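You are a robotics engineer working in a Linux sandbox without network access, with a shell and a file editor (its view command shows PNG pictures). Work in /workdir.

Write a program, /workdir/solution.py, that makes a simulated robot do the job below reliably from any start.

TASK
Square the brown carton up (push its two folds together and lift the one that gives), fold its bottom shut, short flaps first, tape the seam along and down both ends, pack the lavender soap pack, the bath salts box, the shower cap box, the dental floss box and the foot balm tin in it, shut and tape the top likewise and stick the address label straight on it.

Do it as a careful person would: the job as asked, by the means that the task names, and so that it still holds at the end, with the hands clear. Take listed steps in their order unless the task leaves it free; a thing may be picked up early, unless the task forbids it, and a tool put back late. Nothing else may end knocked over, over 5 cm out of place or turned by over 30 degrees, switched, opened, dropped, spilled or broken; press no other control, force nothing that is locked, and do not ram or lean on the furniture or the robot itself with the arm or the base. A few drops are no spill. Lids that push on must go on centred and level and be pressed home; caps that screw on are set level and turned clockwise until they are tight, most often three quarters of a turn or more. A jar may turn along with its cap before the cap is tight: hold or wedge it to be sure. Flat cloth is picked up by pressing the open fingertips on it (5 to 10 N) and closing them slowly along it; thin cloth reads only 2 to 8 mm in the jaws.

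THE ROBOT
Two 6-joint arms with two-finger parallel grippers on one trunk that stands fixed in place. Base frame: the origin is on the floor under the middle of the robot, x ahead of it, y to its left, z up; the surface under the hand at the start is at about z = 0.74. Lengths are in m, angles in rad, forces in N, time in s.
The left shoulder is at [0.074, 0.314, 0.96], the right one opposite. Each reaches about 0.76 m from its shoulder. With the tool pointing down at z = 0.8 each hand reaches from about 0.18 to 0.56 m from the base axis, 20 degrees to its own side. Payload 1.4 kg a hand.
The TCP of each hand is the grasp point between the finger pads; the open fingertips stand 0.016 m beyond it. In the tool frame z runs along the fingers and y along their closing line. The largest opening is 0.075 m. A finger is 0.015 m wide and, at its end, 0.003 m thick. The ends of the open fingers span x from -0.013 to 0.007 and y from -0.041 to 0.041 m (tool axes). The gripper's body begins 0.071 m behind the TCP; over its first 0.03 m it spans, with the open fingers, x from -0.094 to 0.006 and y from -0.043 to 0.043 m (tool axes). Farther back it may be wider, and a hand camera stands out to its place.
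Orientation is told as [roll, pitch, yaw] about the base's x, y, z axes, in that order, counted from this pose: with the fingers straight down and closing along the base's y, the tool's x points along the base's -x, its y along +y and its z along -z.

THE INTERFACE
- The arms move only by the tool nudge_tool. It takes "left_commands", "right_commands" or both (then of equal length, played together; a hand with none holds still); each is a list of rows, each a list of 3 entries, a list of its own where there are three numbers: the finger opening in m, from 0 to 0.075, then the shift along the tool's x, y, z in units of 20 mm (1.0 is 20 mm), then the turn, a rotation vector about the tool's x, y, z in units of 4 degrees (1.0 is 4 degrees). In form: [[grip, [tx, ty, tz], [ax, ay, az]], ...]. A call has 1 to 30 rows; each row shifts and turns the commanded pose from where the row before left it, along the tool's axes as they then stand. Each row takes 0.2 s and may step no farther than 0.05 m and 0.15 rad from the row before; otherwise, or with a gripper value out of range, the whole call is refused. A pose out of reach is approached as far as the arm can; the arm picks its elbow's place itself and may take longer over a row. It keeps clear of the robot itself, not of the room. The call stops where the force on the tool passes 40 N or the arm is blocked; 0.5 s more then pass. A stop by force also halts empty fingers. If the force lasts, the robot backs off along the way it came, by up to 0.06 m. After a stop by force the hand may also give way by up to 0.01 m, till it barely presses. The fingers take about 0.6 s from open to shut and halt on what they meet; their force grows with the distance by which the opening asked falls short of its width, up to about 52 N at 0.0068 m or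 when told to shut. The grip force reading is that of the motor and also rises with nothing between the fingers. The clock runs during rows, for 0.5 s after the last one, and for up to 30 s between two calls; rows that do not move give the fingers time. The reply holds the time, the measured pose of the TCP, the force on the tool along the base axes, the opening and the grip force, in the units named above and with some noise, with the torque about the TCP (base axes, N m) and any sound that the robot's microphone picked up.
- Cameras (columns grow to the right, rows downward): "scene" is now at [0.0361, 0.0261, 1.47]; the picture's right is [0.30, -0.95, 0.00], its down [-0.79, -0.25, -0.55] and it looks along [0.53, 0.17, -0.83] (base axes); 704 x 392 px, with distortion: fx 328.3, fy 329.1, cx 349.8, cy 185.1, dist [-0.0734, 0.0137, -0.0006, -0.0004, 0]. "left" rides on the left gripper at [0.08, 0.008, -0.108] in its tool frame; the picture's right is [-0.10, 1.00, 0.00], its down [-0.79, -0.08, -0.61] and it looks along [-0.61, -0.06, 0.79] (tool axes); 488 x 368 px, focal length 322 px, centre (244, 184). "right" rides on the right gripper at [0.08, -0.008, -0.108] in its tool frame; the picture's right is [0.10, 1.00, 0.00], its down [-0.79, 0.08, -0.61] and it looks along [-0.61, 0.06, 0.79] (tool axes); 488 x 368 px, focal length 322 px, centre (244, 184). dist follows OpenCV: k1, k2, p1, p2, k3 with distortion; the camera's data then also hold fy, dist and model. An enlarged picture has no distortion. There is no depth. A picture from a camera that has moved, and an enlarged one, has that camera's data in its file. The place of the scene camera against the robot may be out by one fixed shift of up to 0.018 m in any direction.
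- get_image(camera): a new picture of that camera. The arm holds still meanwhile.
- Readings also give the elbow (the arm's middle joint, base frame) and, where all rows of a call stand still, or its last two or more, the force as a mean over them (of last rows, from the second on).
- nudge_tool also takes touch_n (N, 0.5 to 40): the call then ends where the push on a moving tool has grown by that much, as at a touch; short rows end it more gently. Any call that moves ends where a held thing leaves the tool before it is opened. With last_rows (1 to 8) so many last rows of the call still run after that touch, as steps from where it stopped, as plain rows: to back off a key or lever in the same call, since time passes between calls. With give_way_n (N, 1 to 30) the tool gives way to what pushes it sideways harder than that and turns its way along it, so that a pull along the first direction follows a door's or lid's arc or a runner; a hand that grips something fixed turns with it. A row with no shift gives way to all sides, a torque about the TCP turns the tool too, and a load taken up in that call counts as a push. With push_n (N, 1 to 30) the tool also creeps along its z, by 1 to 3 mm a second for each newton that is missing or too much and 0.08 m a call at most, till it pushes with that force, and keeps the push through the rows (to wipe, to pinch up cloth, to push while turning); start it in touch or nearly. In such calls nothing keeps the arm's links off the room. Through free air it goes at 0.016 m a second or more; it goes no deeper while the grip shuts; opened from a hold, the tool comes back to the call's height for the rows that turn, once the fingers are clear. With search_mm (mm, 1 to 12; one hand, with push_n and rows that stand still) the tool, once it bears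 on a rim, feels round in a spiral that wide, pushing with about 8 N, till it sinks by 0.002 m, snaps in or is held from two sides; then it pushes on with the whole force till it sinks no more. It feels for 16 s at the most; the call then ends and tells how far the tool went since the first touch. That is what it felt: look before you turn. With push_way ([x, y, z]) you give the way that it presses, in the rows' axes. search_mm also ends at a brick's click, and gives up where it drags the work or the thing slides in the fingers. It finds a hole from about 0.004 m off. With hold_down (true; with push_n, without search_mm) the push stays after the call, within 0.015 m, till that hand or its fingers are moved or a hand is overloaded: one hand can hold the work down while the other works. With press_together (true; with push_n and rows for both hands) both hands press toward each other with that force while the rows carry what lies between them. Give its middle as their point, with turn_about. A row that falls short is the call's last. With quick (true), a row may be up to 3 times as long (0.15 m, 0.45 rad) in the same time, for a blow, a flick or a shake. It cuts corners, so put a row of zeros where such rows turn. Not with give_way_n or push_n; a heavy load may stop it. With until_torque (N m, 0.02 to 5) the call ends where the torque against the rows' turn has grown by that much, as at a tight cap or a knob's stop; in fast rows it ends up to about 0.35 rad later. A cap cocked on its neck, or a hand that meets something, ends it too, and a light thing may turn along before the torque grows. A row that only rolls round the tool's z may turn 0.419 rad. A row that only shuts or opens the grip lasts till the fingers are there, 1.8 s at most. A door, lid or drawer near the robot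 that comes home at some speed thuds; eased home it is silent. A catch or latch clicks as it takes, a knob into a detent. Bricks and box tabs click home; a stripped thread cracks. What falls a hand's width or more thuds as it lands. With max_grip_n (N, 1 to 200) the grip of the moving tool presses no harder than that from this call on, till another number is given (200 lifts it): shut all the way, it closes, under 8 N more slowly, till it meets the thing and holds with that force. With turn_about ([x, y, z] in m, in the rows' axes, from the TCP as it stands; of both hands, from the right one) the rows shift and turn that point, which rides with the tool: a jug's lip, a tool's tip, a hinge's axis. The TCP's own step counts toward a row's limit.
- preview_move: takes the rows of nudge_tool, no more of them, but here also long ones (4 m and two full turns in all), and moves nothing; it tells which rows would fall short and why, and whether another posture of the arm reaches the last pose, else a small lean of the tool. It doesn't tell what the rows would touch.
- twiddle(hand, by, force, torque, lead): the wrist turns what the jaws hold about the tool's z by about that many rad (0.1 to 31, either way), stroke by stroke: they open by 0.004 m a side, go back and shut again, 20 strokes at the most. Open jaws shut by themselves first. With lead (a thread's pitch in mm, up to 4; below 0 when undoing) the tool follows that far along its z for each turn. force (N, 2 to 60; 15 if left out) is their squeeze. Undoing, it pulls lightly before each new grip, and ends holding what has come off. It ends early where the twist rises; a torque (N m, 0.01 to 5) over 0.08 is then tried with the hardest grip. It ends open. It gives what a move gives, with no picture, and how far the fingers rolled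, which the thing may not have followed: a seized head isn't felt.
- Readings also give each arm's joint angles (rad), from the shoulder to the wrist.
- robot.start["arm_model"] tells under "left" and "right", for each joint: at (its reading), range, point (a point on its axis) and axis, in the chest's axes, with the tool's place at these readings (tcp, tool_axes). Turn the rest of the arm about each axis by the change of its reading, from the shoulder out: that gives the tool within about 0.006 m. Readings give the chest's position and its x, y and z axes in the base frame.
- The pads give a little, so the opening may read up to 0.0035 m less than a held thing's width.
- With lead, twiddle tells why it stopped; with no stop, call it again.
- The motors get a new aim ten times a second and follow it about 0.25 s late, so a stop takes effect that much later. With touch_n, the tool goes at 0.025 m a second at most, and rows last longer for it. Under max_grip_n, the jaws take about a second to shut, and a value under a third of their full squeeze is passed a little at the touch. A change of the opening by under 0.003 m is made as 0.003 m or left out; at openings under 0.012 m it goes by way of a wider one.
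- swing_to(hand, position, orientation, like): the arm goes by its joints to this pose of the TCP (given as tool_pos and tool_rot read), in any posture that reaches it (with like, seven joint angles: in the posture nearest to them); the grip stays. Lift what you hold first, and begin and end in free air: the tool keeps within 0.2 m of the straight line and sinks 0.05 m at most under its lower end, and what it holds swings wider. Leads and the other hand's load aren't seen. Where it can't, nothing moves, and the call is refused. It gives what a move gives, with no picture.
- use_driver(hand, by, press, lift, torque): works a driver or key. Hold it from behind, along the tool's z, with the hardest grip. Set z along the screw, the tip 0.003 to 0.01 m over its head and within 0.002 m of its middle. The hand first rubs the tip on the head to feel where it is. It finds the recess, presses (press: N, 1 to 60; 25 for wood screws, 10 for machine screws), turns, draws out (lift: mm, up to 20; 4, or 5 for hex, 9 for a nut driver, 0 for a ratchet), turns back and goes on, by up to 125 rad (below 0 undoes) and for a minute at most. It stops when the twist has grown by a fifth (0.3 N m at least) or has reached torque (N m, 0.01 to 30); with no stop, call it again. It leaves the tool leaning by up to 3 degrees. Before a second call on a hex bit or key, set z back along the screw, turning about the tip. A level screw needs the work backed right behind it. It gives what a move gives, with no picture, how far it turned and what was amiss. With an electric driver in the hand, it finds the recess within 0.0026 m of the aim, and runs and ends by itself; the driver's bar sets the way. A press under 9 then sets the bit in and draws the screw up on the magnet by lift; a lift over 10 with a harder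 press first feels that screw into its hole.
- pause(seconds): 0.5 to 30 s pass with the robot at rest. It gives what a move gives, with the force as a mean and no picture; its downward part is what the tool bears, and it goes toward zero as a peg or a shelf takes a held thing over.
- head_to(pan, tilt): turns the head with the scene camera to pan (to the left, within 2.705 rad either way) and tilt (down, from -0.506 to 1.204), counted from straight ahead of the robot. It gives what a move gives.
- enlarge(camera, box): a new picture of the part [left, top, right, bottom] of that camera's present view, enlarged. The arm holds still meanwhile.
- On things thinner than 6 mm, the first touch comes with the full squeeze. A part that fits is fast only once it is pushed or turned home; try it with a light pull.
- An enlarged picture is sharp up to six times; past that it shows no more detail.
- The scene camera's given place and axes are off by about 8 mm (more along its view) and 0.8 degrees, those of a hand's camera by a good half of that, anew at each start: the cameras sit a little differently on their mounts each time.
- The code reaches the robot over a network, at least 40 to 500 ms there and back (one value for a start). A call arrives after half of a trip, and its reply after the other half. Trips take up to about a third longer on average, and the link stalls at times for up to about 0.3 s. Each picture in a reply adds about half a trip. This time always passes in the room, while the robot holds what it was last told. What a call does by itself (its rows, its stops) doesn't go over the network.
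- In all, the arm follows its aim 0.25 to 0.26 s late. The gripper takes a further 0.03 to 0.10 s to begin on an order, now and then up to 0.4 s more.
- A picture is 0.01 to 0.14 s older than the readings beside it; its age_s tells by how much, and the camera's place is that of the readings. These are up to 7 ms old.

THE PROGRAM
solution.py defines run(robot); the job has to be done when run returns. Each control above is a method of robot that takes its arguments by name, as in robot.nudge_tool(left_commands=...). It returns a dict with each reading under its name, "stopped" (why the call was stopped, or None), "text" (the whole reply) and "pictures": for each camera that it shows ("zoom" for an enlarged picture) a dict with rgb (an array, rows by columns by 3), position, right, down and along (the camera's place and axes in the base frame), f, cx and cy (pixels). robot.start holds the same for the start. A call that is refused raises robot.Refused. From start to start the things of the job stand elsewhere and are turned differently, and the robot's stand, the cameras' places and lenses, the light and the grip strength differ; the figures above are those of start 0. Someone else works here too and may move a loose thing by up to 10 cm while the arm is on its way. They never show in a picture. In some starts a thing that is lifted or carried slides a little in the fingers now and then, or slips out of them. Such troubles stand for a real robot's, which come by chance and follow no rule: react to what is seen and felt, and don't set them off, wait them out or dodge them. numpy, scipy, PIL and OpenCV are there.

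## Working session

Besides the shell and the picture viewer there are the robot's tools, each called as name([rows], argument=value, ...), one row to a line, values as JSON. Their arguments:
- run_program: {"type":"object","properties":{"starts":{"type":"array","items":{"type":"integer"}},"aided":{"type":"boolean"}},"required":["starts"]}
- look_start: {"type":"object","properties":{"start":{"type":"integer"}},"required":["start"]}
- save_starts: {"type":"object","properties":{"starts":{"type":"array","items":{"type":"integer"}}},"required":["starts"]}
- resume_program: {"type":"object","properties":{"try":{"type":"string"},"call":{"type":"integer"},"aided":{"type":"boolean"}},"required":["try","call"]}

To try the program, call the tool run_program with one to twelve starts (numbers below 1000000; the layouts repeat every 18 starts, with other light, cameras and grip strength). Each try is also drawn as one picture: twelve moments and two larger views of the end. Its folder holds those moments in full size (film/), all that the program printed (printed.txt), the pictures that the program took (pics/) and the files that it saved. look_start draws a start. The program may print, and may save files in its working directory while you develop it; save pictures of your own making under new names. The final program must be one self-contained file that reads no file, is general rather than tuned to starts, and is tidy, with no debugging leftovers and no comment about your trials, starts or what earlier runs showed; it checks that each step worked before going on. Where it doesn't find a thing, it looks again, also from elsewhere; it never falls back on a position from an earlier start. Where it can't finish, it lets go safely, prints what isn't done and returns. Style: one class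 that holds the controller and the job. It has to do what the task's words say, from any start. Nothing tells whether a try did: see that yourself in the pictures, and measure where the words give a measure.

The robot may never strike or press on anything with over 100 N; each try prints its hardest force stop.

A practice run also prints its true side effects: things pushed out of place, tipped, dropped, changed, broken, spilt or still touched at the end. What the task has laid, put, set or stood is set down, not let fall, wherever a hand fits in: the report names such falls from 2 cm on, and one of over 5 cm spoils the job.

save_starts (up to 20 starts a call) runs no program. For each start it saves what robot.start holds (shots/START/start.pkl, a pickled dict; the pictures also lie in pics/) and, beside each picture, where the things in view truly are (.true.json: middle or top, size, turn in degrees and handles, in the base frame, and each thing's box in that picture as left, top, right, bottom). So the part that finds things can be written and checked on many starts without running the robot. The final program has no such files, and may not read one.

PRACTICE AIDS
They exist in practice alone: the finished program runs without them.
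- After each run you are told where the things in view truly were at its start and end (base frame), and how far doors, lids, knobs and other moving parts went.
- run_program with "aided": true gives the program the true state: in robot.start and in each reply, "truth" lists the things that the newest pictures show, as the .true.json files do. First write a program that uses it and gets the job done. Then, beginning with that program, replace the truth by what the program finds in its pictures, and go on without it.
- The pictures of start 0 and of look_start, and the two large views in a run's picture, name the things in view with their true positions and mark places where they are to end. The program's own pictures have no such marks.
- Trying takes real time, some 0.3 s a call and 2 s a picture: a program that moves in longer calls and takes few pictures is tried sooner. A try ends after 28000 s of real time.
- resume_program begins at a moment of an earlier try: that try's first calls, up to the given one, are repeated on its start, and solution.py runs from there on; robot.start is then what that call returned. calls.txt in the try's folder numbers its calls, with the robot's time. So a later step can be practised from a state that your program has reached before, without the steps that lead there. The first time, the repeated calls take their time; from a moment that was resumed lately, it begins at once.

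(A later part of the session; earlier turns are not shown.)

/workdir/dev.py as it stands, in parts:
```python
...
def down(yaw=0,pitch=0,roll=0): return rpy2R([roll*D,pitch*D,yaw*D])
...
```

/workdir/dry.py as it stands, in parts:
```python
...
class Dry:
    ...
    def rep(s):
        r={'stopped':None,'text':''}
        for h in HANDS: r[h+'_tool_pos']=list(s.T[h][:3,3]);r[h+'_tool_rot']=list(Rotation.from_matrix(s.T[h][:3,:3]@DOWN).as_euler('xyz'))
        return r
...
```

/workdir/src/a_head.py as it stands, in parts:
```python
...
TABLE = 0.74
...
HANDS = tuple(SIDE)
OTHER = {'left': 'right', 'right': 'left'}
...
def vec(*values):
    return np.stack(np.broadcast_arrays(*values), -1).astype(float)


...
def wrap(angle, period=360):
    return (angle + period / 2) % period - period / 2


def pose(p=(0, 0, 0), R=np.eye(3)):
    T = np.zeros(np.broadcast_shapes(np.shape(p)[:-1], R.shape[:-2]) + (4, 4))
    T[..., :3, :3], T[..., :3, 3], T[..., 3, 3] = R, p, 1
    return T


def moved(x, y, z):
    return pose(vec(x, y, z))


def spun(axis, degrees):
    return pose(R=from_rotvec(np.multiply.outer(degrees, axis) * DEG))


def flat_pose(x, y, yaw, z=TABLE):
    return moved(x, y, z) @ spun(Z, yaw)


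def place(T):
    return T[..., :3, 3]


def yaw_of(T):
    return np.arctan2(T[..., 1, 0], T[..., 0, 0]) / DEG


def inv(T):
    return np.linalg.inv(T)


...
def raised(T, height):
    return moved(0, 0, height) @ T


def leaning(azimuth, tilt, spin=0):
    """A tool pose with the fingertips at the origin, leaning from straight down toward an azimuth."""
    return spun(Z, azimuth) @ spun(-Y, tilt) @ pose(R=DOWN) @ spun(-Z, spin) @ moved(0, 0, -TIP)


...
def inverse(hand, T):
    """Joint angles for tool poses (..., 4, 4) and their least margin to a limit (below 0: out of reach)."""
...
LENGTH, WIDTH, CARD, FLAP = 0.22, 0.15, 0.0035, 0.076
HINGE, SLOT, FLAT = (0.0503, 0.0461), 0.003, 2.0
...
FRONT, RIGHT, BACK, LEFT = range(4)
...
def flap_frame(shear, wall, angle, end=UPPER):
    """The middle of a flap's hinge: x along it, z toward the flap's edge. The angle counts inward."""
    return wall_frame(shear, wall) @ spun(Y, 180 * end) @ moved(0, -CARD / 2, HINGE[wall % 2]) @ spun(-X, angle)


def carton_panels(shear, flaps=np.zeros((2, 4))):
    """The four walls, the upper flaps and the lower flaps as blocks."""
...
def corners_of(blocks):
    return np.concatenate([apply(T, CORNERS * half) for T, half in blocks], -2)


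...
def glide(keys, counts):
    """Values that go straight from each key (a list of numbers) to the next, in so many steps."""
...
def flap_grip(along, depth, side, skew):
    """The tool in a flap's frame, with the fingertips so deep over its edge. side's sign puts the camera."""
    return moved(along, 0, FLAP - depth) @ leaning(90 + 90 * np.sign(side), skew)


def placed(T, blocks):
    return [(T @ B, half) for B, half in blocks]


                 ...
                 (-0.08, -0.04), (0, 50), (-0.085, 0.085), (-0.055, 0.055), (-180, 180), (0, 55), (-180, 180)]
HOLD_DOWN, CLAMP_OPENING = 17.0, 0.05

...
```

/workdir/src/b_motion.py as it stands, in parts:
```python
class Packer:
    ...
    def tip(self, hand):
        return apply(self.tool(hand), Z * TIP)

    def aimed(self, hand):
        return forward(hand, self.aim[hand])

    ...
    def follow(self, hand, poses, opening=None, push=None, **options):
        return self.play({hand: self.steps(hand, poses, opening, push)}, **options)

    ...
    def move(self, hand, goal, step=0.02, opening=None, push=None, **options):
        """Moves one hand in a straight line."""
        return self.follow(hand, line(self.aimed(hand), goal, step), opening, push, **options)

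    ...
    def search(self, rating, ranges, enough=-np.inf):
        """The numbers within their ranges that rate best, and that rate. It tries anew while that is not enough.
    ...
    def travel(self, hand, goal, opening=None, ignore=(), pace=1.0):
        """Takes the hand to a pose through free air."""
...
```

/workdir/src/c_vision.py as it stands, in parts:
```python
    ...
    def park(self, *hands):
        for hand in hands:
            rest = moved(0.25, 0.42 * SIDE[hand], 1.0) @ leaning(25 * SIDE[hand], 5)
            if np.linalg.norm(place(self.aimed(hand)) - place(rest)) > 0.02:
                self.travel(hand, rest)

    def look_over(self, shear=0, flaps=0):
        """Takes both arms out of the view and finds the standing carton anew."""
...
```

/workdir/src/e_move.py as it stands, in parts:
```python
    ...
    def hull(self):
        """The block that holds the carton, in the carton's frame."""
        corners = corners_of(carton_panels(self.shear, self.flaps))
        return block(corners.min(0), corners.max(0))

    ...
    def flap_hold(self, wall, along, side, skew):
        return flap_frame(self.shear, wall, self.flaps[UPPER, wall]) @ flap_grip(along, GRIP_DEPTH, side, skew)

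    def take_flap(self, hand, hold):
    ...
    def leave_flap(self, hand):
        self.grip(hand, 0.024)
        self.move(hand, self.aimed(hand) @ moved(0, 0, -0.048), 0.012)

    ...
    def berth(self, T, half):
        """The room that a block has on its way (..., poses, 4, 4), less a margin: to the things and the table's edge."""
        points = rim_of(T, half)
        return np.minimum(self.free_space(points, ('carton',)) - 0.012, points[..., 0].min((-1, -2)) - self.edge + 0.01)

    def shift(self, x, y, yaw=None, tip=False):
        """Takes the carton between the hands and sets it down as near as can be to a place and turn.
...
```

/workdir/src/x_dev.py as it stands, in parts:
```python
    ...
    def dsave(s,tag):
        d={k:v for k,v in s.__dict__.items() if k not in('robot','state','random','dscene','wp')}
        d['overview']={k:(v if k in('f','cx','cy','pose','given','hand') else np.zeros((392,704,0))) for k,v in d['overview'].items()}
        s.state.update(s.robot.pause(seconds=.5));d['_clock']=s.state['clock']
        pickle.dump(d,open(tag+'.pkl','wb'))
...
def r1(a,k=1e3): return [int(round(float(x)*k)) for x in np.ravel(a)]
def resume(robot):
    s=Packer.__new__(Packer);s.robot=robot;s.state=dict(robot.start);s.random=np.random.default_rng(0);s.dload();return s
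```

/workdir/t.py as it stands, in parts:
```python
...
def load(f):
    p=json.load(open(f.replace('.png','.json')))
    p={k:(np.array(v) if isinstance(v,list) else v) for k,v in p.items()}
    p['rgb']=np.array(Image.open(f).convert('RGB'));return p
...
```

```bash
cd /workdir && cat src/e_move.py src/f_tape.py src/x_dev.py; cat mk.sh; cat dry.py; cat t.py
```

```text
    # ---------------------------------------------------------------- moving the carton between both hands

    def hull(self):
        """The block that holds the carton, in the carton's frame."""
        corners = corners_of(carton_panels(self.shear, self.flaps))
        return block(corners.min(0), corners.max(0))

    def best_place(self, rating, ranges, enough, near):
        """The x, y and yaw at which the carton stands best for a step, as near as can be to a given pose."""
        middle, half = block((-0.114, -0.079, -0.05), (0.114, 0.079, 0.05))
        now = yaw_of(near)

        def anywhere(x, y, yaw, *choice):
            carton = flat_pose(x, y, yaw, near[2, 3])
            away = np.hypot(x - near[0, 3], y - near[1, 3]) + 0.002 * np.abs(yaw - now)
            return np.minimum(rating(carton, *choice), self.berth(raised(carton, -0.05) @ middle, half)) - 0.005 * away[:, 0]

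        spot, rate = self.search(anywhere, [(0.28, 0.52), (-0.28, 0.15), (now - 90, now + 90)] + ranges, enough)
        print('!there', np.round(spot, 3), r1([rate]))
        return spot[:3]

    def arrange(self, rating, ranges, enough):
        """The best numbers for a step, as rating(carton, *numbers) judges. Where need be, the carton is moved first."""
        for attempt in range(4):
            choice, rate = self.search(lambda *choice: rating(self.carton, *choice), ranges, enough)
            print('!here', np.round(choice, 3), r1([rate]))
            if rate >= enough - 0.003 * attempt:
                return choice
            self.drag(*self.best_place(rating, ranges, enough, self.carton))
        raise Trouble('there is no place on the table where the arms can work on the carton')

    def flap_hold(self, wall, along, side, skew):
        return flap_frame(self.shear, wall, self.flaps[UPPER, wall]) @ flap_grip(along, GRIP_DEPTH, side, skew)

    def take_flap(self, hand, hold):
        self.park(OTHER[hand])
        self.travel(hand, hold @ moved(0, 0, -0.05), 0.036)
        self.move(hand, hold, 0.01)
        self.grip(hand, 0, max_grip_n=200)
        self.rep('grip',0)
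        if not 0.001 < self.state[hand + '_grip_width'] < 0.008:
            raise Trouble('the flap is not between the fingers')

    def leave_flap(self, hand):
        self.grip(hand, 0.024)
        self.move(hand, self.aimed(hand) @ moved(0, 0, -0.048), 0.012)

    def drag(self, x, y, yaw):
        """Takes the carton by a long flap and slides it as near as can be to a place and turn."""
        (middle, half), panels = self.hull(), carton_panels(self.shear, self.flaps)[:8]
        start, height = (*self.carton[:2, 3], yaw_of(self.carton)), self.carton[2, 3]

        def way(counts, mid_x, mid_y, end_x, end_y, turn):
            keys = [start, start, (mid_x, mid_y, start[2] + turn / 2), (end_x, end_y, start[2] + turn)]
            return flat_pose(*glide(keys, counts), height)

        def best(hand, wall):
            def rating(along, side, skew, mid_x, mid_y, end_x, end_y, turn):
                cartons = way((1, 2, 2), mid_x, mid_y, end_x, end_y, turn)
                poses = cartons @ self.flap_hold(wall, along, side, skew)
                others = placed(cartons, panels[4:4 + wall] + panels[5 + wall:])
                room = np.min([self.rate(hand, poses, (), opening=0.03, other=False, more=others),
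                               self.rate(hand, poses[:, ::4] @ moved(0, 0, -0.05), (), opening=0.036, other=False),
                               self.berth(cartons[:, 1:] @ middle, half) + 0.012], 0)
                miss = np.hypot(end_x - x, end_y - y) + 0.002 * np.abs(wrap(start[2] + turn - yaw, 180))
                detour = np.hypot(2 * mid_x - end_x - start[0], 2 * mid_y - end_y - start[1]) + np.abs(along)
                return np.minimum(room, 0.008) - (0.03 * miss + 0.003 * detour + 1e-6 * np.abs(turn))[:, 0]

            spots = [(0.26, 0.54), (-0.3, 0.18)]
            choice, rate = self.search(rating, [(-0.08, 0.08), (-1, 1), (-65, 65)] + spots * 2 + [(-130, 130)])
            return rate, hand, wall, choice

        options = [best(hand, wall) for hand in HANDS for wall in (FRONT, BACK)]
        rate, hand, wall, choice = max(options, key=lambda option: option[0])
        print('!drag', r1([o[0] for o in options],1e4), hand, wall, r1(choice[[0, 3, 4, 5, 6]]), r1(choice[[1, 2, 7]], 1))
        hold, cartons = self.flap_hold(wall, *choice[:3]), way((1, 9, 9), *choice[3:])
        self.take_flap(hand, self.carton @ hold)
        self.follow(hand, raised(cartons, 0.005) @ hold, push=0.5 * self.weight * Z)
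        self.carton = cartons[-1]
        self.move(hand, raised(self.carton, -0.001) @ hold)
        self.leave_flap(hand)
        self.look_over(3, (4, 0, 4, 0))

    def berth(self, T, half):
        """The room that a block has on its way (..., poses, 4, 4), less a margin: to the things and the table's edge."""
        points = rim_of(T, half)
        return np.minimum(self.free_space(points, ('carton',)) - 0.012, points[..., 0].min((-1, -2)) - self.edge + 0.01)

    def shift(self, x, y, yaw=None, tip=False):
        """Takes the carton between the hands and sets it down as near as can be to a place and turn.

        With tip, its worked end is tipped a quarter turn downward. Without a yaw, the held walls face left and right.
        """
        (middle, half), start, squeeze = self.hull(), self.carton, 5 + 2 * self.weight
        self.opening.update(left=CLAMP_OPENING, right=CLAMP_OPENING)

        def layout(first, roll, counts, mid_x, mid_y, mid_turn, lift, end_x, end_y, turn, along, *leans):
            ways, tilts, last_tilts = leans[:2], leans[2:4], leans[4:]
            keys = [(*start[:2, 3], 0, 0, 0, *tilts)] * 2 + [(*start[:2, 3], 0, 0, 0.012, *tilts)]
            keys += [(mid_x, mid_y, mid_turn, roll / 2, lift, *((a + b) / 2 for a, b in zip(tilts, last_tilts)))]
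            keys += [(end_x, end_y, turn, roll, height, *last_tilts) for height in (0.012, -0.004)]
            values = glide(keys, counts)
            carton = flat_pose(*values[:3]) @ pose(R=start[:3, :3]) @ spun((Y, X)[first], values[3])
            carton = raised(carton, TABLE + values[4] - corners_of([(carton @ middle, half)])[..., 2].min(-1))
            walls = self.facing_walls(first)
            faces = {hand: carton @ wall_frame(self.shear, walls[hand]) @ moved(along * SIDE[hand], -CARD, 0) @ spun(X, 90)
                     for hand in HANDS}
            return carton, faces, {hand: leaning(ways[i], values[5 + i]) for i, hand in enumerate(HANDS)}

        def best(first, roll):
            axis = start[:3, 1 - first]
            wish = wrap(90 - np.arctan2(axis[1], axis[0]) / DEG if yaw is None else yaw - yaw_of(start @ spun((Y, X)[first], roll)), 180)

            def rating(*choice):
                carton, faces, leans = layout(first, roll, (1, 0, 2, 2, 0), *choice)
                poses = {hand: joined(faces[hand][:, :1] @ moved(0, 0, 0.025) @ leans[hand][:, :1], faces[hand] @ leans[hand],
                                      faces[hand][:, -1:] @ moved(0, 0, 0.025) @ leans[hand][:, -1:]) for hand in HANDS}
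                box = [(joined(carton[:, :1], carton, carton[:, -1:]) @ middle, half)]
                push = -squeeze * joined(faces['left'][:, :1], faces['left'], faces['left'][:, -1:])[..., :3, 2]
                room = np.min([self.rate('left', poses['left'], push=push, other=inverse('right', poses['right'])[0], more=box),
                               self.rate('right', poses['right'], push=-push, other=False, more=box),
                               self.berth(carton[:, 1:] @ middle, half) + 0.005], 0)
                mid_x, mid_y, mid_turn, lift, end_x, end_y, turn, along = choice[:8]
                miss = np.hypot(end_x - x, end_y - y) + 0.002 * np.abs(turn - wish)
                detour = (np.hypot(2 * mid_x - end_x - start[0, 3], 2 * mid_y - end_y - start[1, 3]) + lift
                          + 0.002 * np.abs(2 * mid_turn - turn) + 0.001 * sum(np.abs(tilt) for tilt in choice[10:]))
                return np.minimum(room, 0.012) - (0.03 * miss + 0.003 * detour)[:, 0]

            spots = [(0.27, 0.52), (-0.28, 0.15), (wish / 2 - 70, wish / 2 + 70)]
            ranges = spots + [(0.012, 0.08)] + spots + [(-0.025, 0.025)] + [(-270, 270)] * 2 + [(-25, 82)] * 4
            choice, rate = self.search(rating, ranges, 0.004)
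            return rate, first, roll, choice

        options = [best(first, roll) for first in (FRONT, RIGHT) for roll in ((90, -90) if tip else (0,))
                   if abs(start[2, 1 - first]) < 0.5
                   and (not tip or (start @ spun((Y, X)[first], roll))[2, 2] < start[2, 2] - 0.5)]
        rate, first, roll, choice = max(options, key=lambda option: option[0])
        print('!shift', r1([o[0] for o in options]), first, roll, r1(choice[[0, 1, 3, 4, 5]]), r1(choice[[2, 6]], 1), r1(choice[8:], 1))
        count = 8 if tip else 6
        carton, faces, leans = layout(first, roll, (1, 3, count, count, 4), *choice)

        def steps(rows, gap, squeeze, weight):
            return {hand: self.steps(hand, faces[hand][rows] @ moved(0, 0, gap) @ leans[hand][rows],
                                     push=np.reshape(weight, (-1, 1)) * Z / 2 - np.reshape(squeeze, (-1, 1)) * faces[hand][rows, :3, 2])
                    for hand in HANDS}

        for hand in HANDS:
            self.travel(hand, faces[hand][0] @ moved(0, 0, 0.03) @ leans[hand][0], CLAMP_OPENING)
        rising = np.linspace(0.25, 1, 4)
        self.play(steps([0] * 9, vec(0.02, 0.012, 0.007, 0.003, 0.001, 0, 0, 0, 0), np.r_[[0] * 5, squeeze * rising], 0))
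        self.rep('clamp',0)
        rows = np.arange(len(carton))
        bearing = self.weight * np.minimum(np.minimum(rows, rows[::-1]) / 2, 1)
        self.play(steps(rows[:4 + count], 0, squeeze, bearing[:4 + count]))
        self.rep('mid',.25,C=carton[3 + count])
        self.play(steps(rows[4 + count:], 0, squeeze, bearing[4 + count:]))
        self.rep('down',0,C=carton[-1])
        self.play(steps([-1] * 8, vec(0, 0, 0, 0, 0.004, 0.01, 0.02, 0.03), np.r_[squeeze * (1 - rising), [0] * 4], 0))
        self.carton = raised(carton[-1], 0.004)
        self.look_over()

    # ---------------------------------------------------------------- the tape gun

    def take_gun(self, grasp):
        self.travel('right', raised(self.gun @ grasp, 0.075), 0.06)
        self.move('right', self.gun @ grasp, 0.015)
        self.grip('right', 0, max_grip_n=200)
        del self.room['gun']
        self.held['right'] = gun_balls(grasp)
        self.load['right'] = np.r_[0, 0, 3.4, apply(inv(grasp), (0.02, 0, 0.028))]
        self.move('right', raised(self.gun @ grasp, 0.09), 0.015)

    def lay_gun(self, spot, grasp):
        self.travel('right', raised(spot @ grasp, 0.05))
        self.move('right', raised(spot @ grasp, 0.002), 0.01)
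        self.load['right'] = None
        self.move('right', spot @ grasp)
        self.grip('right', 0.06)
        self.held['right'], self.gun, self.room['gun'] = None, spot, placed(spot, GUN_BLOCKS)
        self.move('right', raised(spot @ grasp, 0.08))

    def turning_place(self):
        """A free place where the gun can be laid down with the one grasp and taken with the other."""
        def rating(x, y, yaw):
            spot = flat_pose(x, y, yaw)
            ways = joined(*(raised(spot @ grasp, vec(0, 0.07)) for grasp in (CARRYING, TAPING)))
            points = apply(spot, GUN_BALLS[:, :3])
            room = np.min([self.rate('right', ways, ('tips', 'gun'), opening=0.06, other=False),
                           self.free_space(points, ('gun',)) - 0.02, points[..., 0].min((-1, -2)) - self.edge - 0.02], 0)
            return np.minimum(room, 0.018) - 0.03 * points[..., 1].max((-1, -2))

        (x, y, yaw), rate = self.search(rating, [(0.25, 0.65), (-0.7, -0.25), (-130, 130)])
        print('!park', r1([x, y]), round(yaw), r1([rate]))
        return flat_pose(x, y, yaw)

    def taping_poses(self, carton, press_x, press_tilt, hold_x, hold_y, azimuth, tilt, spin):
        """The seam, and where the left hand first presses the flaps shut and later holds the carton down."""
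        seam = seam_of(carton)
        return (seam, seam @ moved(press_x, 0, 0.001) @ leaning(0, press_tilt),
                seam @ moved(hold_x, hold_y, 0.001) @ leaning(azimuth, tilt, spin))

    def taping_rate(self, carton, first, second, change_x, third, fourth, last, *left):
        seam, press, hold = self.taping_poses(carton, *left)
        box = [block((-0.1135, -0.0785, -0.2), (0.1135, 0.0785, 0), seam)]
        keys = [(0.15, -TAIL, first)] * 2 + [(ROLLED, 0.02, first), (0.105, 0.012, second), (change_x, 0.012, third),
                                             (-0.1135, 0.012, fourth), (-ROLLED, -LAST_TAIL, last),
                                             (-ROLLED - 0.015, -LAST_TAIL, CUTTING)]
        gun = gun_at(seam, *glide(keys, (1, 1, 1, 2, 2, 1, 2))) @ TAPING
        presses, holds = raised(press, vec(0, 0.06)), raised(hold, vec(0, 0.025))
        options = dict(ignore=('gun',), opening=HANDLE_WIDTH, held=gun_balls(TAPING))
        holding = inverse('left', holds)[0]
        room = np.min([self.rate('left', joined(presses, holds), ('tips', 'gun'), -HOLD_DOWN * Z, opening=0.05,
                                 other=False, more=box),
                       self.rate('right', gun[:, :5], other=inverse('left', press)[0], **options),
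                       self.rate('right', gun[:, 4:5], other=holding[:, 1:], **options),
                       self.rate('right', gun[:, 4:], other=holding[:, :1], **options),
                       self.rate('right', gun[:, 6:8], push=roller_push(seam, vec(-2, 5), vec(-7, -2)), other=False,
                                 **options)], 0)
        return np.minimum(room, 0.016) - (0.07 * np.abs(left[3]) + 3e-5 * (left[1] + left[5] + np.abs(first - 92))
                                          + 1e-5 * (np.abs(first - second) + np.abs(second - third)))[:, 0]

    def roller(self, seam):
        return apply(inv(seam) @ self.tool('right') @ inv(TAPING), ROLLER)

    def roll(self, seam, point, pitch, push, steered):
        """Takes the roller on to a point in the seam's frame with a push. It is steered across the seam and one more way."""
        start, goal = self.rolling[:7], np.r_[point, push, pitch]
        stages = int(np.ceil(max(*np.abs(goal - start) / np.r_[[0.012] * 3, [1.5] * 3, 7], 1)))
        steered = Y + np.abs(steered)
        for stage in range(1, stages + 1):
            miss = self.rolling[:3] - self.roller(seam)
            trim = self.rolling[7:] * np.where(steered + (np.abs(push) < 2), 1, 0.75) + 0.6 * steered * np.clip(miss, -0.012, 0.012)
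            aim = np.r_[start + (goal - start) * stage / stages, np.clip(trim, -0.04, 0.04)]
            values, self.rolling = np.linspace(self.rolling, aim, 4)[1:], aim
            poses = gun_at(seam @ pose(values[:, :3] + values[:, 7:]), 0, 0, values[:, 6]) @ TAPING
            if not self.follow('right', poses, 0, roller_push(seam, values[:, 3], values[:, 5])):
                raise Trouble('the tape gun met something')
            self.rollrep(seam)

    def round_corner(self, seam, corner, way, inward):
        """Rolls gently along one face till the roller has gone round its end, and gives the roller's place then."""
        pitch, level = self.rolling[6], self.roller(seam) @ inward
        for _ in range(22):
            sunk = self.roller(seam) @ inward - level
            if sunk > 0.018:
                rest = corner + ROLLER_RADIUS * way + inward * ((self.roller(seam) - corner) @ inward)
                self.rolling[7:] += self.rolling[:3] - rest
                self.rolling[:3] = rest
                return rest
            step = 0.004 * way if sunk < 0.005 else 0.002 * way + 0.003 * inward
            self.roll(seam, self.rolling[:3] + step, pitch, 2.4 * inward - 1.2 * way * (sunk > 0.011), way * (sunk < 0.005))
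        raise Trouble('the tape gun does not get round the corner')

    def tape(self):
        """Presses the long flaps shut and runs one strip of tape up the one end, along the seam and down the other."""
        first, second, change_x, third, fourth, last, *left = self.arrange(self.taping_rate, TAPING_RANGES, 0.002)
        seam, press, hold = self.taping_poses(self.carton, *left)
        self.park('left')
        self.take_gun(TAPING)
        self.travel('left', raised(press, 0.08), 0.068)
        self.move('left', raised(press, 0.048), 0.01)
        self.play({'left': [self.steps('left', [raised(press, 0.048 * (1 - k))], 0.068 - 0.034 * k,
                                       -Z * min(HOLD_DOWN, 2 + 26 * k))[0] for k in np.linspace(0, 1, 14)]})
        self.flaps[UPPER, ::2] = 90
        self.survey([self.scene_picture(place(self.carton), 0.22), self.hand_picture('left')], (0.008, 0.008, 0))
        seam, _, hold = self.taping_poses(self.carton, *left)
        self.rep('shut',0)
        self.travel('right', gun_at(seam, 0.15, -TAIL, first) @ TAPING)
        self.dsave('ready')
        self.run_tape(seam, hold, first, second, change_x, third, fourth, last)

    def run_tape(self, seam, hold, first, second, change_x, third, fourth, last):
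        corner, top = (ROLLED - ROLLER_RADIUS) * X, ROLLER_RADIUS * Z
        self.rolling = np.r_[0.15, 0, -TAIL, 0, 0, 0, first, 0, 0, 0]
        self.roll(seam, (ROLLED + 0.002, 0, -TAIL), first, 0 * X, X + Z)
        self.roll(seam, (ROLLED, 0, -TAIL), first, -5 * X, Z)
        self.roll(seam, (ROLLED, 0, -0.026), first, -5 * X, Z)
        self.roll(seam, (ROLLED, 0, -0.016), first, -2.4 * X, Z)
        point = self.round_corner(seam, corner, Z, -X)
        self.roll(seam, point - 0.016 * X, second, -6 * Z, X)
        self.roll(seam, top + change_x * X, third, -6 * Z, X)
        self.move('left', self.aimed('left'))
        self.move('left', raised(self.aimed('left'), 0.025), 0.008)
        self.travel('left', raised(hold, 0.025), 0.05)
        self.move('left', hold, 0.008)
        self.follow('left', [hold] * 3, push=np.outer(vec(0.3, 0.7, 1), -HOLD_DOWN * Z))
        self.rep('hold',0)
        self.roll(seam, top - 0.08 * X, fourth, -6 * Z, X)
        self.roll(seam, top - 0.094 * X, fourth, -2.4 * Z, X)
        point = self.round_corner(seam, -corner, -X, -Z)
        self.roll(seam, point - 0.012 * Z, fourth, 5 * X, Z)
        end = vec(-ROLLED, 0, -LAST_TAIL)
        self.roll(seam, end, last, 5 * X, Z)
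        for pitch in np.arange(last + 6, CUTTING, 5):
            self.roll(seam, end, pitch, 5 * X, Z)
            if 'snap' in self.state['text']:
                break
        self.roll(seam, end, pitch, 0 * X, Z)
        self.roll(seam, end - 0.024 * X, pitch, 0 * X, Z)
        self.move('right', raised(self.aimed('right'), 0.1), 0.012)
        self.rep('cut',0)
    # dev helpers
    def truth(s,name):
        for t in s.state.get('truth',[]):
            if t['name']==name: return t
    def angles(s):
        out=[]
        for t in s.state.get('truth',[]):
            if 'now' in t and abs(t['now'])>=3 and abs(t['now']-90)>=3 and 'back wall' not in t['name']: out.append(''.join(w[0] for w in t['name'].split()[2:]).upper()+'=%g'%t['now'])
            if t['name']=='brown carton': out.append(f"C{r1(t['centre'])}y{t['yaw']:g}t{t['tilt']}".replace(' ',''))
        return ' '.join(sorted(out))
    def droom(s,col,wall=-.8):
        s.room['column']=[block((col[0],col[1],.7),(1.2,.7,2))];s.room['wall']=[block((-1,-2,0),(2,wall,2))]
    def dthings(s):
        for t in s.robot.start['truth']:
            n=t['name']
            if 'size' in t and 'carton' not in n and 'now' not in t:
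                T=flat_pose(*t['centre'][:2],t['yaw']);z=vec(*t['size'])/2
                if 'gun' in n: s.room['gun']=placed(T,GUN_BLOCKS);s.gun=T
                elif 'label' in n: s.room['feeder']=[block((-.045,-.062,0),(.045,.062,.078),T)]
                else: s.room[n]=[block((-z[0],-z[1],0),(z[0],z[1],2*z[2]),T)]
    def dstart(s,cal=True):
        c=s.truth('brown carton');s.carton=lying(*c['centre'][:2],c['yaw'])@moved(.075,0,0)
        col={426:((.505,.21),-.6),517:((.56,.065),-.75),379:((.61,.22),-.6)}[round(c['centre'][0]*1e3)];s.droom(*col)
        for h in HANDS: s.park(h)
        s.point_head(vec(.45,col[0][1]-.25,.78))
        if cal:
            s.room['stuff']=[block((0,-1,0),(1,1,.82))];t=time.process_time();sh=s.calibrate();del s.room['stuff']
            print('cal',np.round(sh,2),r1(s.carton[:3,3]),round(yaw_of(s.carton),1),{k:r1(v) for k,v in s.errors.items()},round(time.process_time()-t))
    def dsave(s,tag):
        d={k:v for k,v in s.__dict__.items() if k not in('robot','state','random','dscene','wp')}
        d['overview']={k:(v if k in('f','cx','cy','pose','given','hand') else np.zeros((392,704,0))) for k,v in d['overview'].items()}
        s.state.update(s.robot.pause(seconds=.5));d['_clock']=s.state['clock']
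        pickle.dump(d,open(tag+'.pkl','wb'))
    def dcheck(s):
        (c,r),(d,t)=[arm_balls(h,inverse(h,s.command[h])[0],s.opening[h]) for h in HANDS]
        g=ball_gap(c,r,d,t)
        m=min(inverse(h,s.command[h])[1] for h in HANDS)
        p=min((block_distance(o,a[4:])-b[4:]).min() for o in s.room['robot'] for a,b in((c,r),(d,t)))
        f=sys._getframe()
        while f.f_back and f.f_code.co_name in('dcheck','play','move','follow'):f=f.f_back
        if g<.012 or m<.012 or p<.008: print('!cmdgap',r1([g,m,p]),f.f_code.co_name,f.f_lineno)
    def dload(s):
        import base64
        s.load=dict.fromkeys(HANDS);s.__dict__.update(pickle.loads(base64.b64decode(STATE)))
        if 'plate' in s.room:
            s.room={k:[v] for k,v in s.room.items()};s.room['robot']=s.room.pop('plate')+s.room.pop('mast')
            s.carton=lying(*s.carton[:2,3],yaw_of(s.carton))@moved(.075,0,0);s.shear=FLAT;s.flaps=np.zeros((2,4))
    def rollrep(s,S):
        RP=apply(inv(TAPING),ROLLER);L=inv(S)@s.tool('right')@inv(TAPING)
        print('[',*r1(s.roller(S)),'t',*r1(s.rolling[7:]),s.state.get('text','').partition('heard:')[2].split('\n')[0],end=']')
    def rep(s,t,w=.22,P=None,C=None):
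        C=s.carton if C is None else C
        if w: s.scene_picture(place(C) if P is None else P,w)
        print(t,*[f"{h[0]}{r1(apply(inv(C),s.tip(h)))}F{r1(s.force(h)@C[:3,:3],1)}w{s.state[h+'_grip_width']*1e3:.1f}".replace(' ','') for h in HANDS],s.angles(),s.state['stopped'][:60] if s.state.get('stopped') else '')

import pickle,json,time,sys
np.set_printoptions(precision=4,suppress=True,linewidth=170)
def r1(a,k=1e3): return [int(round(float(x)*k)) for x in np.ravel(a)]
def resume(robot):
    s=Packer.__new__(Packer);s.robot=robot;s.state=dict(robot.start);s.random=np.random.default_rng(0);s.dload();return s
#!/bin/bash
# mk.sh e.py [run tag]  : with run+tag embeds that saved state and prints the call to resume from
cd /workdir; cat src/[a-w]_*.py src/x_dev.py "$1" > solution.py
if [ -n "$2" ]; then python3 - "$2" "$3" <<'PY'
import sys,glob,base64,pickle,re
d=glob.glob('/workdir/runs/'+sys.argv[1]+'*')[0];f=glob.glob(d+'/**/'+sys.argv[2]+'.pkl',recursive=True)[0];b=open(f,'rb').read()
open('/workdir/solution.py','a').write('\nSTATE=%r\n'%base64.b64encode(b))
c=pickle.loads(b)['_clock'];print(d,c,[l.strip()[:70] for l in open(d+'/calls.txt') if 'pause' in l and any(abs(float(x)-c)<.8 for x in re.findall(r'\d+\.\d+',l))])
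PY
fi
python3 -m py_compile solution.py
"dry run of solution.py on a perfect, contact-free robot"
import glob,json,sys,pickle,numpy as np,runpy,os,io,contextlib
os.chdir('/tmp');g=runpy.run_path('/workdir/solution.py');globals().update({k:v for k,v in g.items() if not k.startswith('__')})
class Dry:
    def __init__(s):
        s.start=pickle.load(open('/workdir/shots/%s/start.pkl'%(sys.argv[1] if len(sys.argv)>1 else 1),'rb'));s.pics=s.start['pictures']
        s.T={h:pose(s.start[h+'_tool_pos'],Rotation.from_euler('xyz',s.start[h+'_tool_rot']).as_matrix()@DOWN) for h in HANDS}
        if 'STATE' in g:
            import base64;d=pickle.loads(base64.b64decode(STATE));s.T=dict(d['command'])
            for h in HANDS:s.start[h+'_grip_width']=d['opening'][h]
        s.start['truth']=json.load(open(glob.glob('/workdir/shots/%s/pics/*scene.true.json'%(sys.argv[1] if len(sys.argv)>1 else 1))[0]))
        if isinstance(s.start['truth'],dict): s.start['truth']=[v for v in s.start['truth'].values() if isinstance(v,list)][0]
        s.n=0;s.start.update(s.rep())
    def rep(s):
        r={'stopped':None,'text':''}
        for h in HANDS: r[h+'_tool_pos']=list(s.T[h][:3,3]);r[h+'_tool_rot']=list(Rotation.from_matrix(s.T[h][:3,:3]@DOWN).as_euler('xyz'))
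        return r
    def nudge_tool(s,**k):
        s.n+=1;r={}
        for h in HANDS:
            for gq,t,a in k.get(h+'_commands',[]): s.T[h]=s.T[h]@pose(np.array(t)*.02,from_rotvec(np.array(a)*4*DEG));r[h+'_grip_width']=max(gq,.003)
        return {**s.rep(),**r}
    def pause(s,**k): return s.rep()
    head_to=preview_move=pause
    def get_image(s,camera): return {'pictures':s.pics}
    def enlarge(s,camera,box): return {'pictures':{'zoom':s.pics[camera]}}
Packer.survey=lambda *a,**k:1.0
Packer.round_corner=lambda s,seam,c,w,i:c+.012*w+.006*i
Packer.rollrep=lambda *a:0
Packer.calibrate=lambda s:[1]
d=Dry();out=io.StringIO()
try:
    with contextlib.redirect_stdout(out): g['run'](d)
    print('dry ok',d.n,'calls');L=[l[l.index('!'):][:170] for l in out.getvalue().split('\n') if '!' in l];print(*[l for l in L if 'cmdgap' not in l][:30],*[l for l in L if 'cmdgap' in l][:4],sep='\n')
except Exception:
    import traceback;print(out.getvalue()[-300:]);print(''.join(traceback.format_exc().split('\n  File')[2:])[-900:])
import glob
exec(''.join(open(f).read() for f in sorted(glob.glob('/workdir/src/[a-x]_*.py'))))
from PIL import Image
def load(f):
    p=json.load(open(f.replace('.png','.json')))
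    p={k:(np.array(v) if isinstance(v,list) else v) for k,v in p.items()}
    p['rgb']=np.array(Image.open(f).convert('RGB'));return p
class Fake:
    def __init__(s,i): s.start=pickle.load(open(f'/workdir/shots/{i}/start.pkl','rb'))
def lastfile(n,run='*'): return sorted(glob.glob(f'/workdir/runs/{run}*/**/{n}',recursive=True))[-1]
```

```bash
cd /workdir && for r in 069 070 071 072 073; do echo == $r; cut -c1-260 runs/${r}*/printed.txt | tail -22; done; cat e.py
```

```text
== 069
7 l[-3,-84,-5]F[0,-8,0]w49.9 r[2,80,-1]F[0,8,0]w49.9 C[482,-33,866]y153t90 
8 l[-4,-85,2]F[0,-8,0]w49.9 r[1,79,5]F[0,8,0]w49.9 C[483,-33,866]y153t90 
16 l[-5,-84,12]F[0,-8,0]w49.9 r[2,79,13]F[0,8,0]w49.9 C[482,-33,866]y153t90 
24 l[-4,-84,19]F[-1,-8,0]w49.9 r[2,80,21]F[0,8,0]w49.9 C[482,-33,866]y153t90 
wait l[-4,-84,19]F[-1,-8,0]w49.9 r[2,80,21]F[0,8,0]w49.9 C[482,-33,866]y153t90 
14 l[-4,-81,-2]F[-1,-14,0]w49.9 r[4,78,-4]F[0,13,-1]w49.9 C[482,-33,866]y153t90 
8 l[-4,-82,3]F[-1,-14,-1]w49.9 r[4,78,6]F[0,14,1]w49.9 C[482,-33,866]y153t90 
16 l[-4,-82,10]F[-1,-14,0]w49.9 r[3,78,15]F[0,14,0]w49.9 C[483,-33,866]y153t90 
24 l[-4,-82,19]F[-1,-14,0]w49.9 r[3,78,22]F[0,14,0]w49.9 C[483,-33,866]y153t90 
wait l[-4,-82,19]F[-1,-14,0]w49.9 r[3,78,22]F[0,14,0]w49.9 C[483,-33,866]y153t90 
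== 070
!no 0 0 -0.029267299828178172
!t 25 0 0.05 -46 [(-14, 0), (-15, 2)]
!t 40 0 0.05 -150 [(-13, 1), (-14, -3)]
!t 52 0 0.05 -142 [(-13, 3), (-14, 3)]
!t -25 0 0.05 60 [(-14, 2), (-14, -1)]
!no 0 45 -0.04090883231840774
!no 0 65 -0.030040610183243645
!t 45 0 0 -148 [(-14, 3), (-13, -8)]
== 071
!cmdgap [-8, 279, 161] test 1504
!cmdgap [-18, 279, 161] test 1504
! wall down [0, 0, -15] [3, 0, -12] [40, -169, -22] C[481,-36,866]y153t90
! wall along [18, -9, 0] [17, -10, 3] [30, -167, -16] C[481,-36,866]y153t90
! table [0, 20, 0] [3, 20, 1] [-15, -7, 37] C[481,-36,866]y153t90
Traceback (most recent call last):
  File "solution.py", line 1509, in run
    s.move('left',P);s.move('left',raised(P,.04))
                     ~~~~~~^^^^^^^^^^^^^^^^^^^^^^
  File "solution.py", line 561, in move
    return self.follow(hand, line(self.aimed(hand), goal, step), opening, push, **options)
           ~~~~~~~~~~~^^^^^^^^^^^^^^^^^^^^^^^^^^^^^^^^^^^^^^^^^^^^^^^^^^^^^^^^^^^^^^^^^^^^
  File "solution.py", line 554, in follow
    return self.play({hand: self.steps(hand, poses, opening, push)}, **options)
                            ~~~~~~~~~~^^^^^^^^^^^^^^^^^^^^^^^^^^^^
  File "solution.py", line 549, in steps
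    raise Trouble(f'the {hand} hand cannot reach that far')
<run_path>.Trouble: the left hand cannot reach that far
== 072
! t5 [0, 2, 0] [-2, -22, 67]
! t35 [0, 2, 1] [-48, -20, 160]
!t [(-13, [48, 82, 1]), (-14, [-45, -84, 18])]
up l[-5,-87,12]F[0,-9,0]w49.7 r[-8,75,43]F[0,10,3]w50.4 BBF=43.2 C[483,-29,867]y155t90 FBF=41.1 
clock: 371.0
left_tool_pos: [0.4918, -0.0171, 0.8768]
left_tool_rot: [-0.993, 0.32, 0.686]
left_forc
pt l[-13,-96,-8]F[-5,-1,-2]w49.7 r[-7,68,21]F[-2,-6,-2]w50.4 BBF=43.2 C[487,-22,866]y154t90 FBF=41.1 
== 073
cal [1.   0.92 1.   1.02 0.95 0.97 1.   1.   0.99 0.98 0.99 0.96 1.01] [418, -35, 746] -92.5 {'scene': [-12, 9, 1, 11, 4, -4], 'left': [-11, 7, 0, 26, -8, -27, 2, 0, 12, -5, 7, 8], 'right': [-5, 6, 6, 13, -21, -46, -2, 1, -8, 1, 2, -3]} 4
! wall [-1, 2, 1] [-4, -13, 45] C[426,39,746]y-92t2
!survey [418, -35, 746] [-92, 2] [0, 0, 0, 0, 0, 0, 0, 0] [99] front [421, 40, 742]
!pinch [-10] [1, 30, 55, 113]
roll l[-446,255,193]F[0,1,0]w75.0 r[67,31,77]F[0,14,-1]w70.2 BBF=-54.6 C[428,37,746]y-94t2 
!survey [417, -37, 746] [-94, 2] [0, 0, -25, 0, 0, 0, 0, 0] [99] front [423, 38, 742]
up l[-441,255,207]F[0,1,0]w75.0 r[64,59,84]F[0,0,0]w75.0 BBF=-26.5 C[428,37,742]y-94t0 
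!plan [-49, 75, 378, 2] [1, 1] [4, 32, 25, -142, 68, 51, -30, -51, 14] [24]
shut l[-441,255,207]F[0,1,0]w75.0 r[127,47,71]F[1,1,-1]w2.7 BBF=-51.9 C[430,37,752]y-93t4 
!survey [382, -5, 863] [-143, 2] [0, 0, -46, 0, 0, 0, 0, 0] [86, 93] front [439, 43, 865]
tilt l[23,-16,156]F[0,0,-1]w45.0 r[123,38,80]F[1,1,-1]w2.7 BBF=-48.1 BTF=-3.3 C[445,43,863]y-144t69 
!grip right [-48, -2, 31] [-1, 1]
both l[-2,-6,97]F[-1,0,-2]w2.6 r[123,38,80]F[1,1,0]w2.7 BBF=-48.1 C[444,44,863]y-144t69 LW=3.2 RW=3.2 
139 l[137,-67,92]F[-3,-4,-3]w2.7 r[-6,57,98]F[4,3,2]w2.6 BBF=-25.6 C[434,-9,874]y140t81 FBF=-4.9 LW=135 RW=135 
94 l[77,-91,102]F[1,-1,0]w2.6 r[41,86,102]F[-1,1,3]w2.6 BBF=-16.9 C[473,-18,866]y157t88 FBF=-11.1 LW=93.2 RW=93.2 
!survey [444, -84, 866] [154, 92] [0, 0, -20, 0, 0, 0, 0, 0] [93] front [475, -14, 866]
stands l[100,-92,135]F[-1,0,-2]w39.6 r[46,111,136]F[0,0,0]w39.6 BBF=-21.2 C[479,-13,866]y155t90 
!survey [444, -84, 866] [154, 92] [0, 0, -20, 0, 0, 0, 0, 0] [94] front [475, -14, 866]
seen l[392,-369,133]F[0,0,-1]w39.6 r[30,386,132]F[0,0,-2]w39.6 BBF=-21.2 C[479,-13,866]y155t90 
up l[0,-85,14]F[-1,-5,0]w49.7 r[-5,81,17]F[0,6,0]w49.7 BBF=-21.2 C[480,-12,866]y155t90 
def run(robot):
    s=Packer(robot);s.edge=.18;s.weight=1.;s.shear=FLAT;s.flaps=np.zeros((2,4));s.dthings();s.dstart();s.dsave('cal')
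    def flat(tag,x,y,L,N):
        F=moved(x,y,TABLE+.011);d=.012*Y
        s.travel('right',F@moved(0,0,.03)@L,.04);s.move('right',F@L,.008);s.move('right',F@L,push=-N*Z);a=s.tip('right')
        s.move('right',pose(d)@F@L,.005,push=-N*Z);s.scene_picture(place(s.carton))
        print('!',tag,r1(s.tip('right')-a),r1(s.force('right'),10),s.angles())
        s.move('right',F@L,.005,push=-N*Z);s.move('right',F@L);s.move('right',F@moved(0,0,.03)@L)
    flat('wall',.42,-.15,leaning(0,25),4)
    s.park('right');s.survey([s.scene_picture(place(s.carton))])
    s.bench=(.44,-.09,-24);s.square_up();s.look_over(5,(6,0,8,0));s.dsave('stand')
    walls=s.facing_walls(FRONT)
    faces={h:s.carton@wall_frame(s.shear,walls[h])@moved(0,-CARD,0)@spun(X,90) for h in HANDS}
    L={'left':leaning(-160,50),'right':leaning(-150,40)}
    def go(gap,sq,z):
        gap,sq,z=vec(gap,sq,z).T
        s.play({h:s.steps(h,raised(faces[h],z)@moved(0,0,gap)@L[h],push=-sq[:,None]*faces[h][:3,2]) for h in HANDS})
    for h in HANDS:s.travel(h,faces[h]@moved(0,0,.03)@L[h],.05)
    go(vec(.02,.012,.006,.002,0),0,0);go(0,np.linspace(1,4,4),0)
    go(0,4,np.linspace(.004,.02,5));s.rep('up',.2);go(0,4,np.linspace(.015,0,4));go(0,np.linspace(4,0,4),0)
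```

```bash
cd /workdir && python3 - <<'EOF'
s=open('src/e_move.py').read()
i=s.index('    def shift(self')
s=s[:i]+'''    def tipped(self, way, counts, mid_x, mid_y, mid_turn, end_x, end_y, turn):
        """The carton's poses through a quarter turn about its short axis, close over the table."""
        (middle, half), start = self.hull(), self.carton
        keys = [(*start[:2, 3], 0, 0, 0)] * 2 + [(mid_x, mid_y, mid_turn, 45, 0.012), (end_x, end_y, turn, 90, 0.008)]
        x, y, yaw, roll, lift = glide(keys, counts)
        carton = flat_pose(x, y, yaw) @ pose(R=start[:3, :3]) @ spun(Y, way * roll)
        return raised(carton, TABLE + lift - corners_of([(carton @ middle, half)])[..., 2].min(-1))

    def tipping_rate(self, hand, wall, hold, way, goal, mid_x, mid_y, mid_turn, end_x, end_y, turn):
        (middle, half), panels = self.hull(), carton_panels(self.shear, self.flaps)[:8]
        cartons = self.tipped(way, (1, 3, 3), mid_x, mid_y, mid_turn, end_x, end_y, turn)
        poses, body = cartons @ hold, placed(cartons, panels[:4] + [panels[6 - wall]])
        room = np.min([self.rate(hand, poses, (), opening=0.004, other=False, more=body),
                       self.rate(hand, poses[:, -1:] @ moved(0, 0, -0.05), (), opening=0.03, other=False),
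                       self.berth(cartons[:, 1:] @ middle, half) + 0.005], 0)
        detour = (np.hypot(2 * mid_x - end_x - self.carton[0, 3], 2 * mid_y - end_y - self.carton[1, 3])
                  + 0.002 * np.abs(2 * mid_turn - turn))
        miss = np.hypot(end_x - goal[0], end_y - goal[1]) + 0.002 * np.abs(wrap(yaw_of(cartons[:, -1:] @ spun(Z, 90)) - 90 - goal[2], 180))
        return np.minimum(room, 0.012) - (0.02 * miss + 0.003 * detour)[:, 0]

    def tip_over(self, hand, hold, way, path):
        """Turns the carton, which a hand holds by a flap, through a quarter turn and sets it down."""
        cartons = self.tipped(way, (1, 9, 9), *path)
        self.load[hand] = np.r_[self.weight * 0.7 * Z, place(inv(hold))]
        self.follow(hand, cartons[:10] @ hold)
        self.rep('mid',.25,C=cartons[9])
        self.follow(hand, cartons[10:] @ hold)
        self.load[hand], self.carton = None, raised(cartons[-1], -0.008)
        self.move(hand, raised(self.carton, -0.001) @ hold, 0.004)
        self.rep('down',.25)
        self.leave_flap(hand)

    def stand_on_end(self, goal):
        """Takes a lower long flap by its end, while the other hand holds the carton down, and tips the carton up."""
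        top, panels = self.carton @ spun(X, 180) @ moved(0, 0, HINGE[0] + CARD / 2), self.panels()

        def layout(wall, end, side, tilt, x, y, *lean):
            grip = flap_grip(end * CORNER_GRIP[0], CORNER_GRIP[1], side, end * np.sign(side) * (180 - tilt))
            flap = flap_frame(self.shear, wall, 0.0)
            outward = (self.carton @ flap)[:3, 0] * end
            return flap @ grip, outward, top @ moved(x, y, 0.001) @ leaning(*lean)

        def best(hand, wall, end):
            way = end * (1 - wall)

            def rating(*choice):
                hold, outward, press = layout(wall, end, *choice[:7])
                poses = pose(vec(0.045, 0)[:, None] * outward) @ self.carton @ hold
                room = np.min([self.tipping_rate(hand, wall, hold, way, goal, *choice[7:]),
                               self.rate(hand, poses, (), opening=0.03, other=False),
                               self.rate(OTHER[hand], raised(press, vec(0, 0.04)), push=-HOLD_DOWN * Z, opening=0.05,
                                         other=inverse(hand, poses[:, 1:])[0], more=panels[:4])], 0)
                return room - (2e-5 * choice[5] + 0.02 * np.abs(choice[3]))[:, 0]

            ranges = [(-1, 1), (38, 55), (-0.07, 0.07), (-0.04, 0.04), (-180, 180), (0, 45), (-180, 180)]
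            choice, rate = self.search(rating, ranges + TIPPING_RANGES)
            return rate, hand, wall, end, way, choice

        options = [best(hand, wall, end) for hand in HANDS for wall in (FRONT, BACK) for end in (-1, 1)]
        rate, hand, wall, end, way, choice = max(options, key=lambda option: option[0])
        print('!end', r1([o[0] for o in options],1e4), hand, wall, end, np.round(choice, 2))
        (hold, outward, press), mate = layout(wall, end, *choice[:7]), OTHER[hand]
        self.travel(mate, raised(press, 0.03), 0.05)
        self.travel(hand, pose(0.045 * outward) @ self.carton @ hold, 0.028)
        self.move(mate, press, 0.008)
        self.follow(mate, [press] * 3, push=np.outer(vec(0.3, 0.7, 1), -HOLD_DOWN * Z))
        gaps = np.linspace(0.04, 0, 9)
        self.follow(hand, pose(np.outer(gaps, outward)) @ self.carton @ hold,
                    push=np.outer(np.clip(1 - gaps / 0.025, 0, 1), -2.5 * outward))
        self.rep('in',.12,P=self.tip(hand))
        self.follow(hand, [self.aimed(hand)] * 2, 0, push=-2.5 * outward, max_grip_n=200)
        self.move(hand, self.aimed(hand))
        self.rep('grip',.12,P=self.tip(hand))
        self.move(mate, press)
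        self.move(mate, raised(press, 0.04), 0.01)
        self.park(mate)
        self.tip_over(hand, hold, way, choice[7:])
        self.look_over(0, (0, 8, 0, 8))

    def stand_upright(self, goal):
        """Takes the carton, which stands on its end, by a long flap and tips it onto its bottom."""
        way = -np.sign(self.carton[2, 0])

        def best(hand, wall):
            def rating(along, side, skew, *path):
                hold = self.flap_hold(wall, along, side, skew)
                return np.minimum(self.tipping_rate(hand, wall, hold, way, goal, *path),
                                  self.rate(hand, self.carton @ hold @ moved(0, 0, -0.05), (), opening=0.036, other=False))

            choice, rate = self.search(rating, [(-0.08, 0.08), (-1, 1), (-65, 65)] + TIPPING_RANGES)
            return rate, hand, wall, choice

        options = [best(hand, wall) for hand in HANDS for wall in (FRONT, BACK)]
        rate, hand, wall, choice = max(options, key=lambda option: option[0])
        print('!upright', r1([o[0] for o in options],1e4), hand, wall, np.round(choice, 2))
        hold = self.flap_hold(wall, *choice[:3])
        self.take_flap(hand, self.carton @ hold)
        self.tip_over(hand, hold, way, choice[3:])
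        self.look_over(0, 6)

    def turn_over(self):
        self.carton, self.flaps = self.carton @ spun(Y, 180), np.array([[0.0] * 4, [90.0] * 4])
        self.stand_on_end((0.45, -0.08, -30))
        self.dsave('end')
        self.stand_upright((0.42, -0.05, -40))
'''
open('src/e_move.py','w').write(s)
s=open('src/a_head.py').read()
s=s.replace("HOLD_DOWN, CLAMP_OPENING = 17.0, 0.05","HOLD_DOWN = 17.0\n# Where a lower long flap is gripped at its end (along it, from its edge), and the ranges of the carton's way as it tips.\nCORNER_GRIP, TIPPING_RANGES = (0.089, 0.022), [(0.3, 0.55), (-0.28, 0.15), (-90, 90)] * 2")
open('src/a_head.py','w').write(s)
EOF
cat > e.py <<'EOF'
def run(robot):
    s=resume(robot);s.edge=.18;s.weight=1.
    s.turn_over();s.dsave('upright')
EOF
./mk.sh e.py 067 free; time python3 dry.py 7
```

```text
/workdir/runs/067_start7 477.8 ['227 477.8 s pause']
ght [-968, -968, -966, -1040] right 0 [  0.08   0.27 -65.     0.44  -0.17  19.87   0.54   0.01  38.38]
!cmdgap [253, 10, 131] travel 702
grip l[-144,-177,523]F[1,0,0]w50.0 r[79,-75,95]F[3,0,-1]w3.0 C[426,39,742]y-92t0 
mid l[-435,-314,326]F[1,1,0]w50.0 r[70,-75,91]F[0,0,-1]w3.0 C[426,39,742]y-92t0 

 "/workdir/solution.py", line 1532, in run
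    s.turn_over();s.dsave('upright')
    ~~~~~~~~~~~^^ "/workdir/solution.py", line 1328, in turn_over
    self.stand_upright((0.42, -0.05, -40))
    ~~~~~~~~~~~~~~~~~~^^^^^^^^^^^^^^^^^^^^ "/workdir/solution.py", line 1321, in stand_upright
    self.tip_over(hand, hold, way, choice[3:])
    ~~~~~~~~~~~~~^^^^^^^^^^^^^^^^^^^^^^^^^^^^^ "/workdir/solution.py", line 1250, in tip_over
    self.follow(hand, cartons[10:] @ hold)
    ~~~~~~~~~~~^^^^^^^^^^^^^^^^^^^^^^^^^^^ "/workdir/solution.py", line 556, in follow
    return self.play({hand: self.steps(hand, poses, opening, push)}, **options)
                            ~~~~~~~~~~^^^^^^^^^^^^^^^^^^^^^^^^^^^^ "/workdir/solution.py", line 551, in steps
    raise Trouble(f'the {hand} hand cannot reach that far')
<run_path>.Trouble: the right hand cannot reach that far

real	0m14.460s
user	0m14.513s
sys	0m0.076s
```

```bash
cd /workdir && cat > e.py <<'EOF'
def run(robot):
    s=resume(robot);s.edge=.18;s.weight=1.
    print('!',list(s.room),r1(place(s.carton)),yaw_of(s.carton),s.flaps,s.shear)
EOF
./mk.sh e.py 067 free; python3 dry.py 7
```

```text
/workdir/runs/067_start7 477.8 ['227 477.8 s pause']
dry ok 0 calls
! ['table', 'column', 'wall', 'robot', 'lavender soap pack', 'bath salts box', 'shower cap box', 'dental floss box', 'foot balm tin', 'feeder', 'wall lamp plug', 'gun'] [
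```

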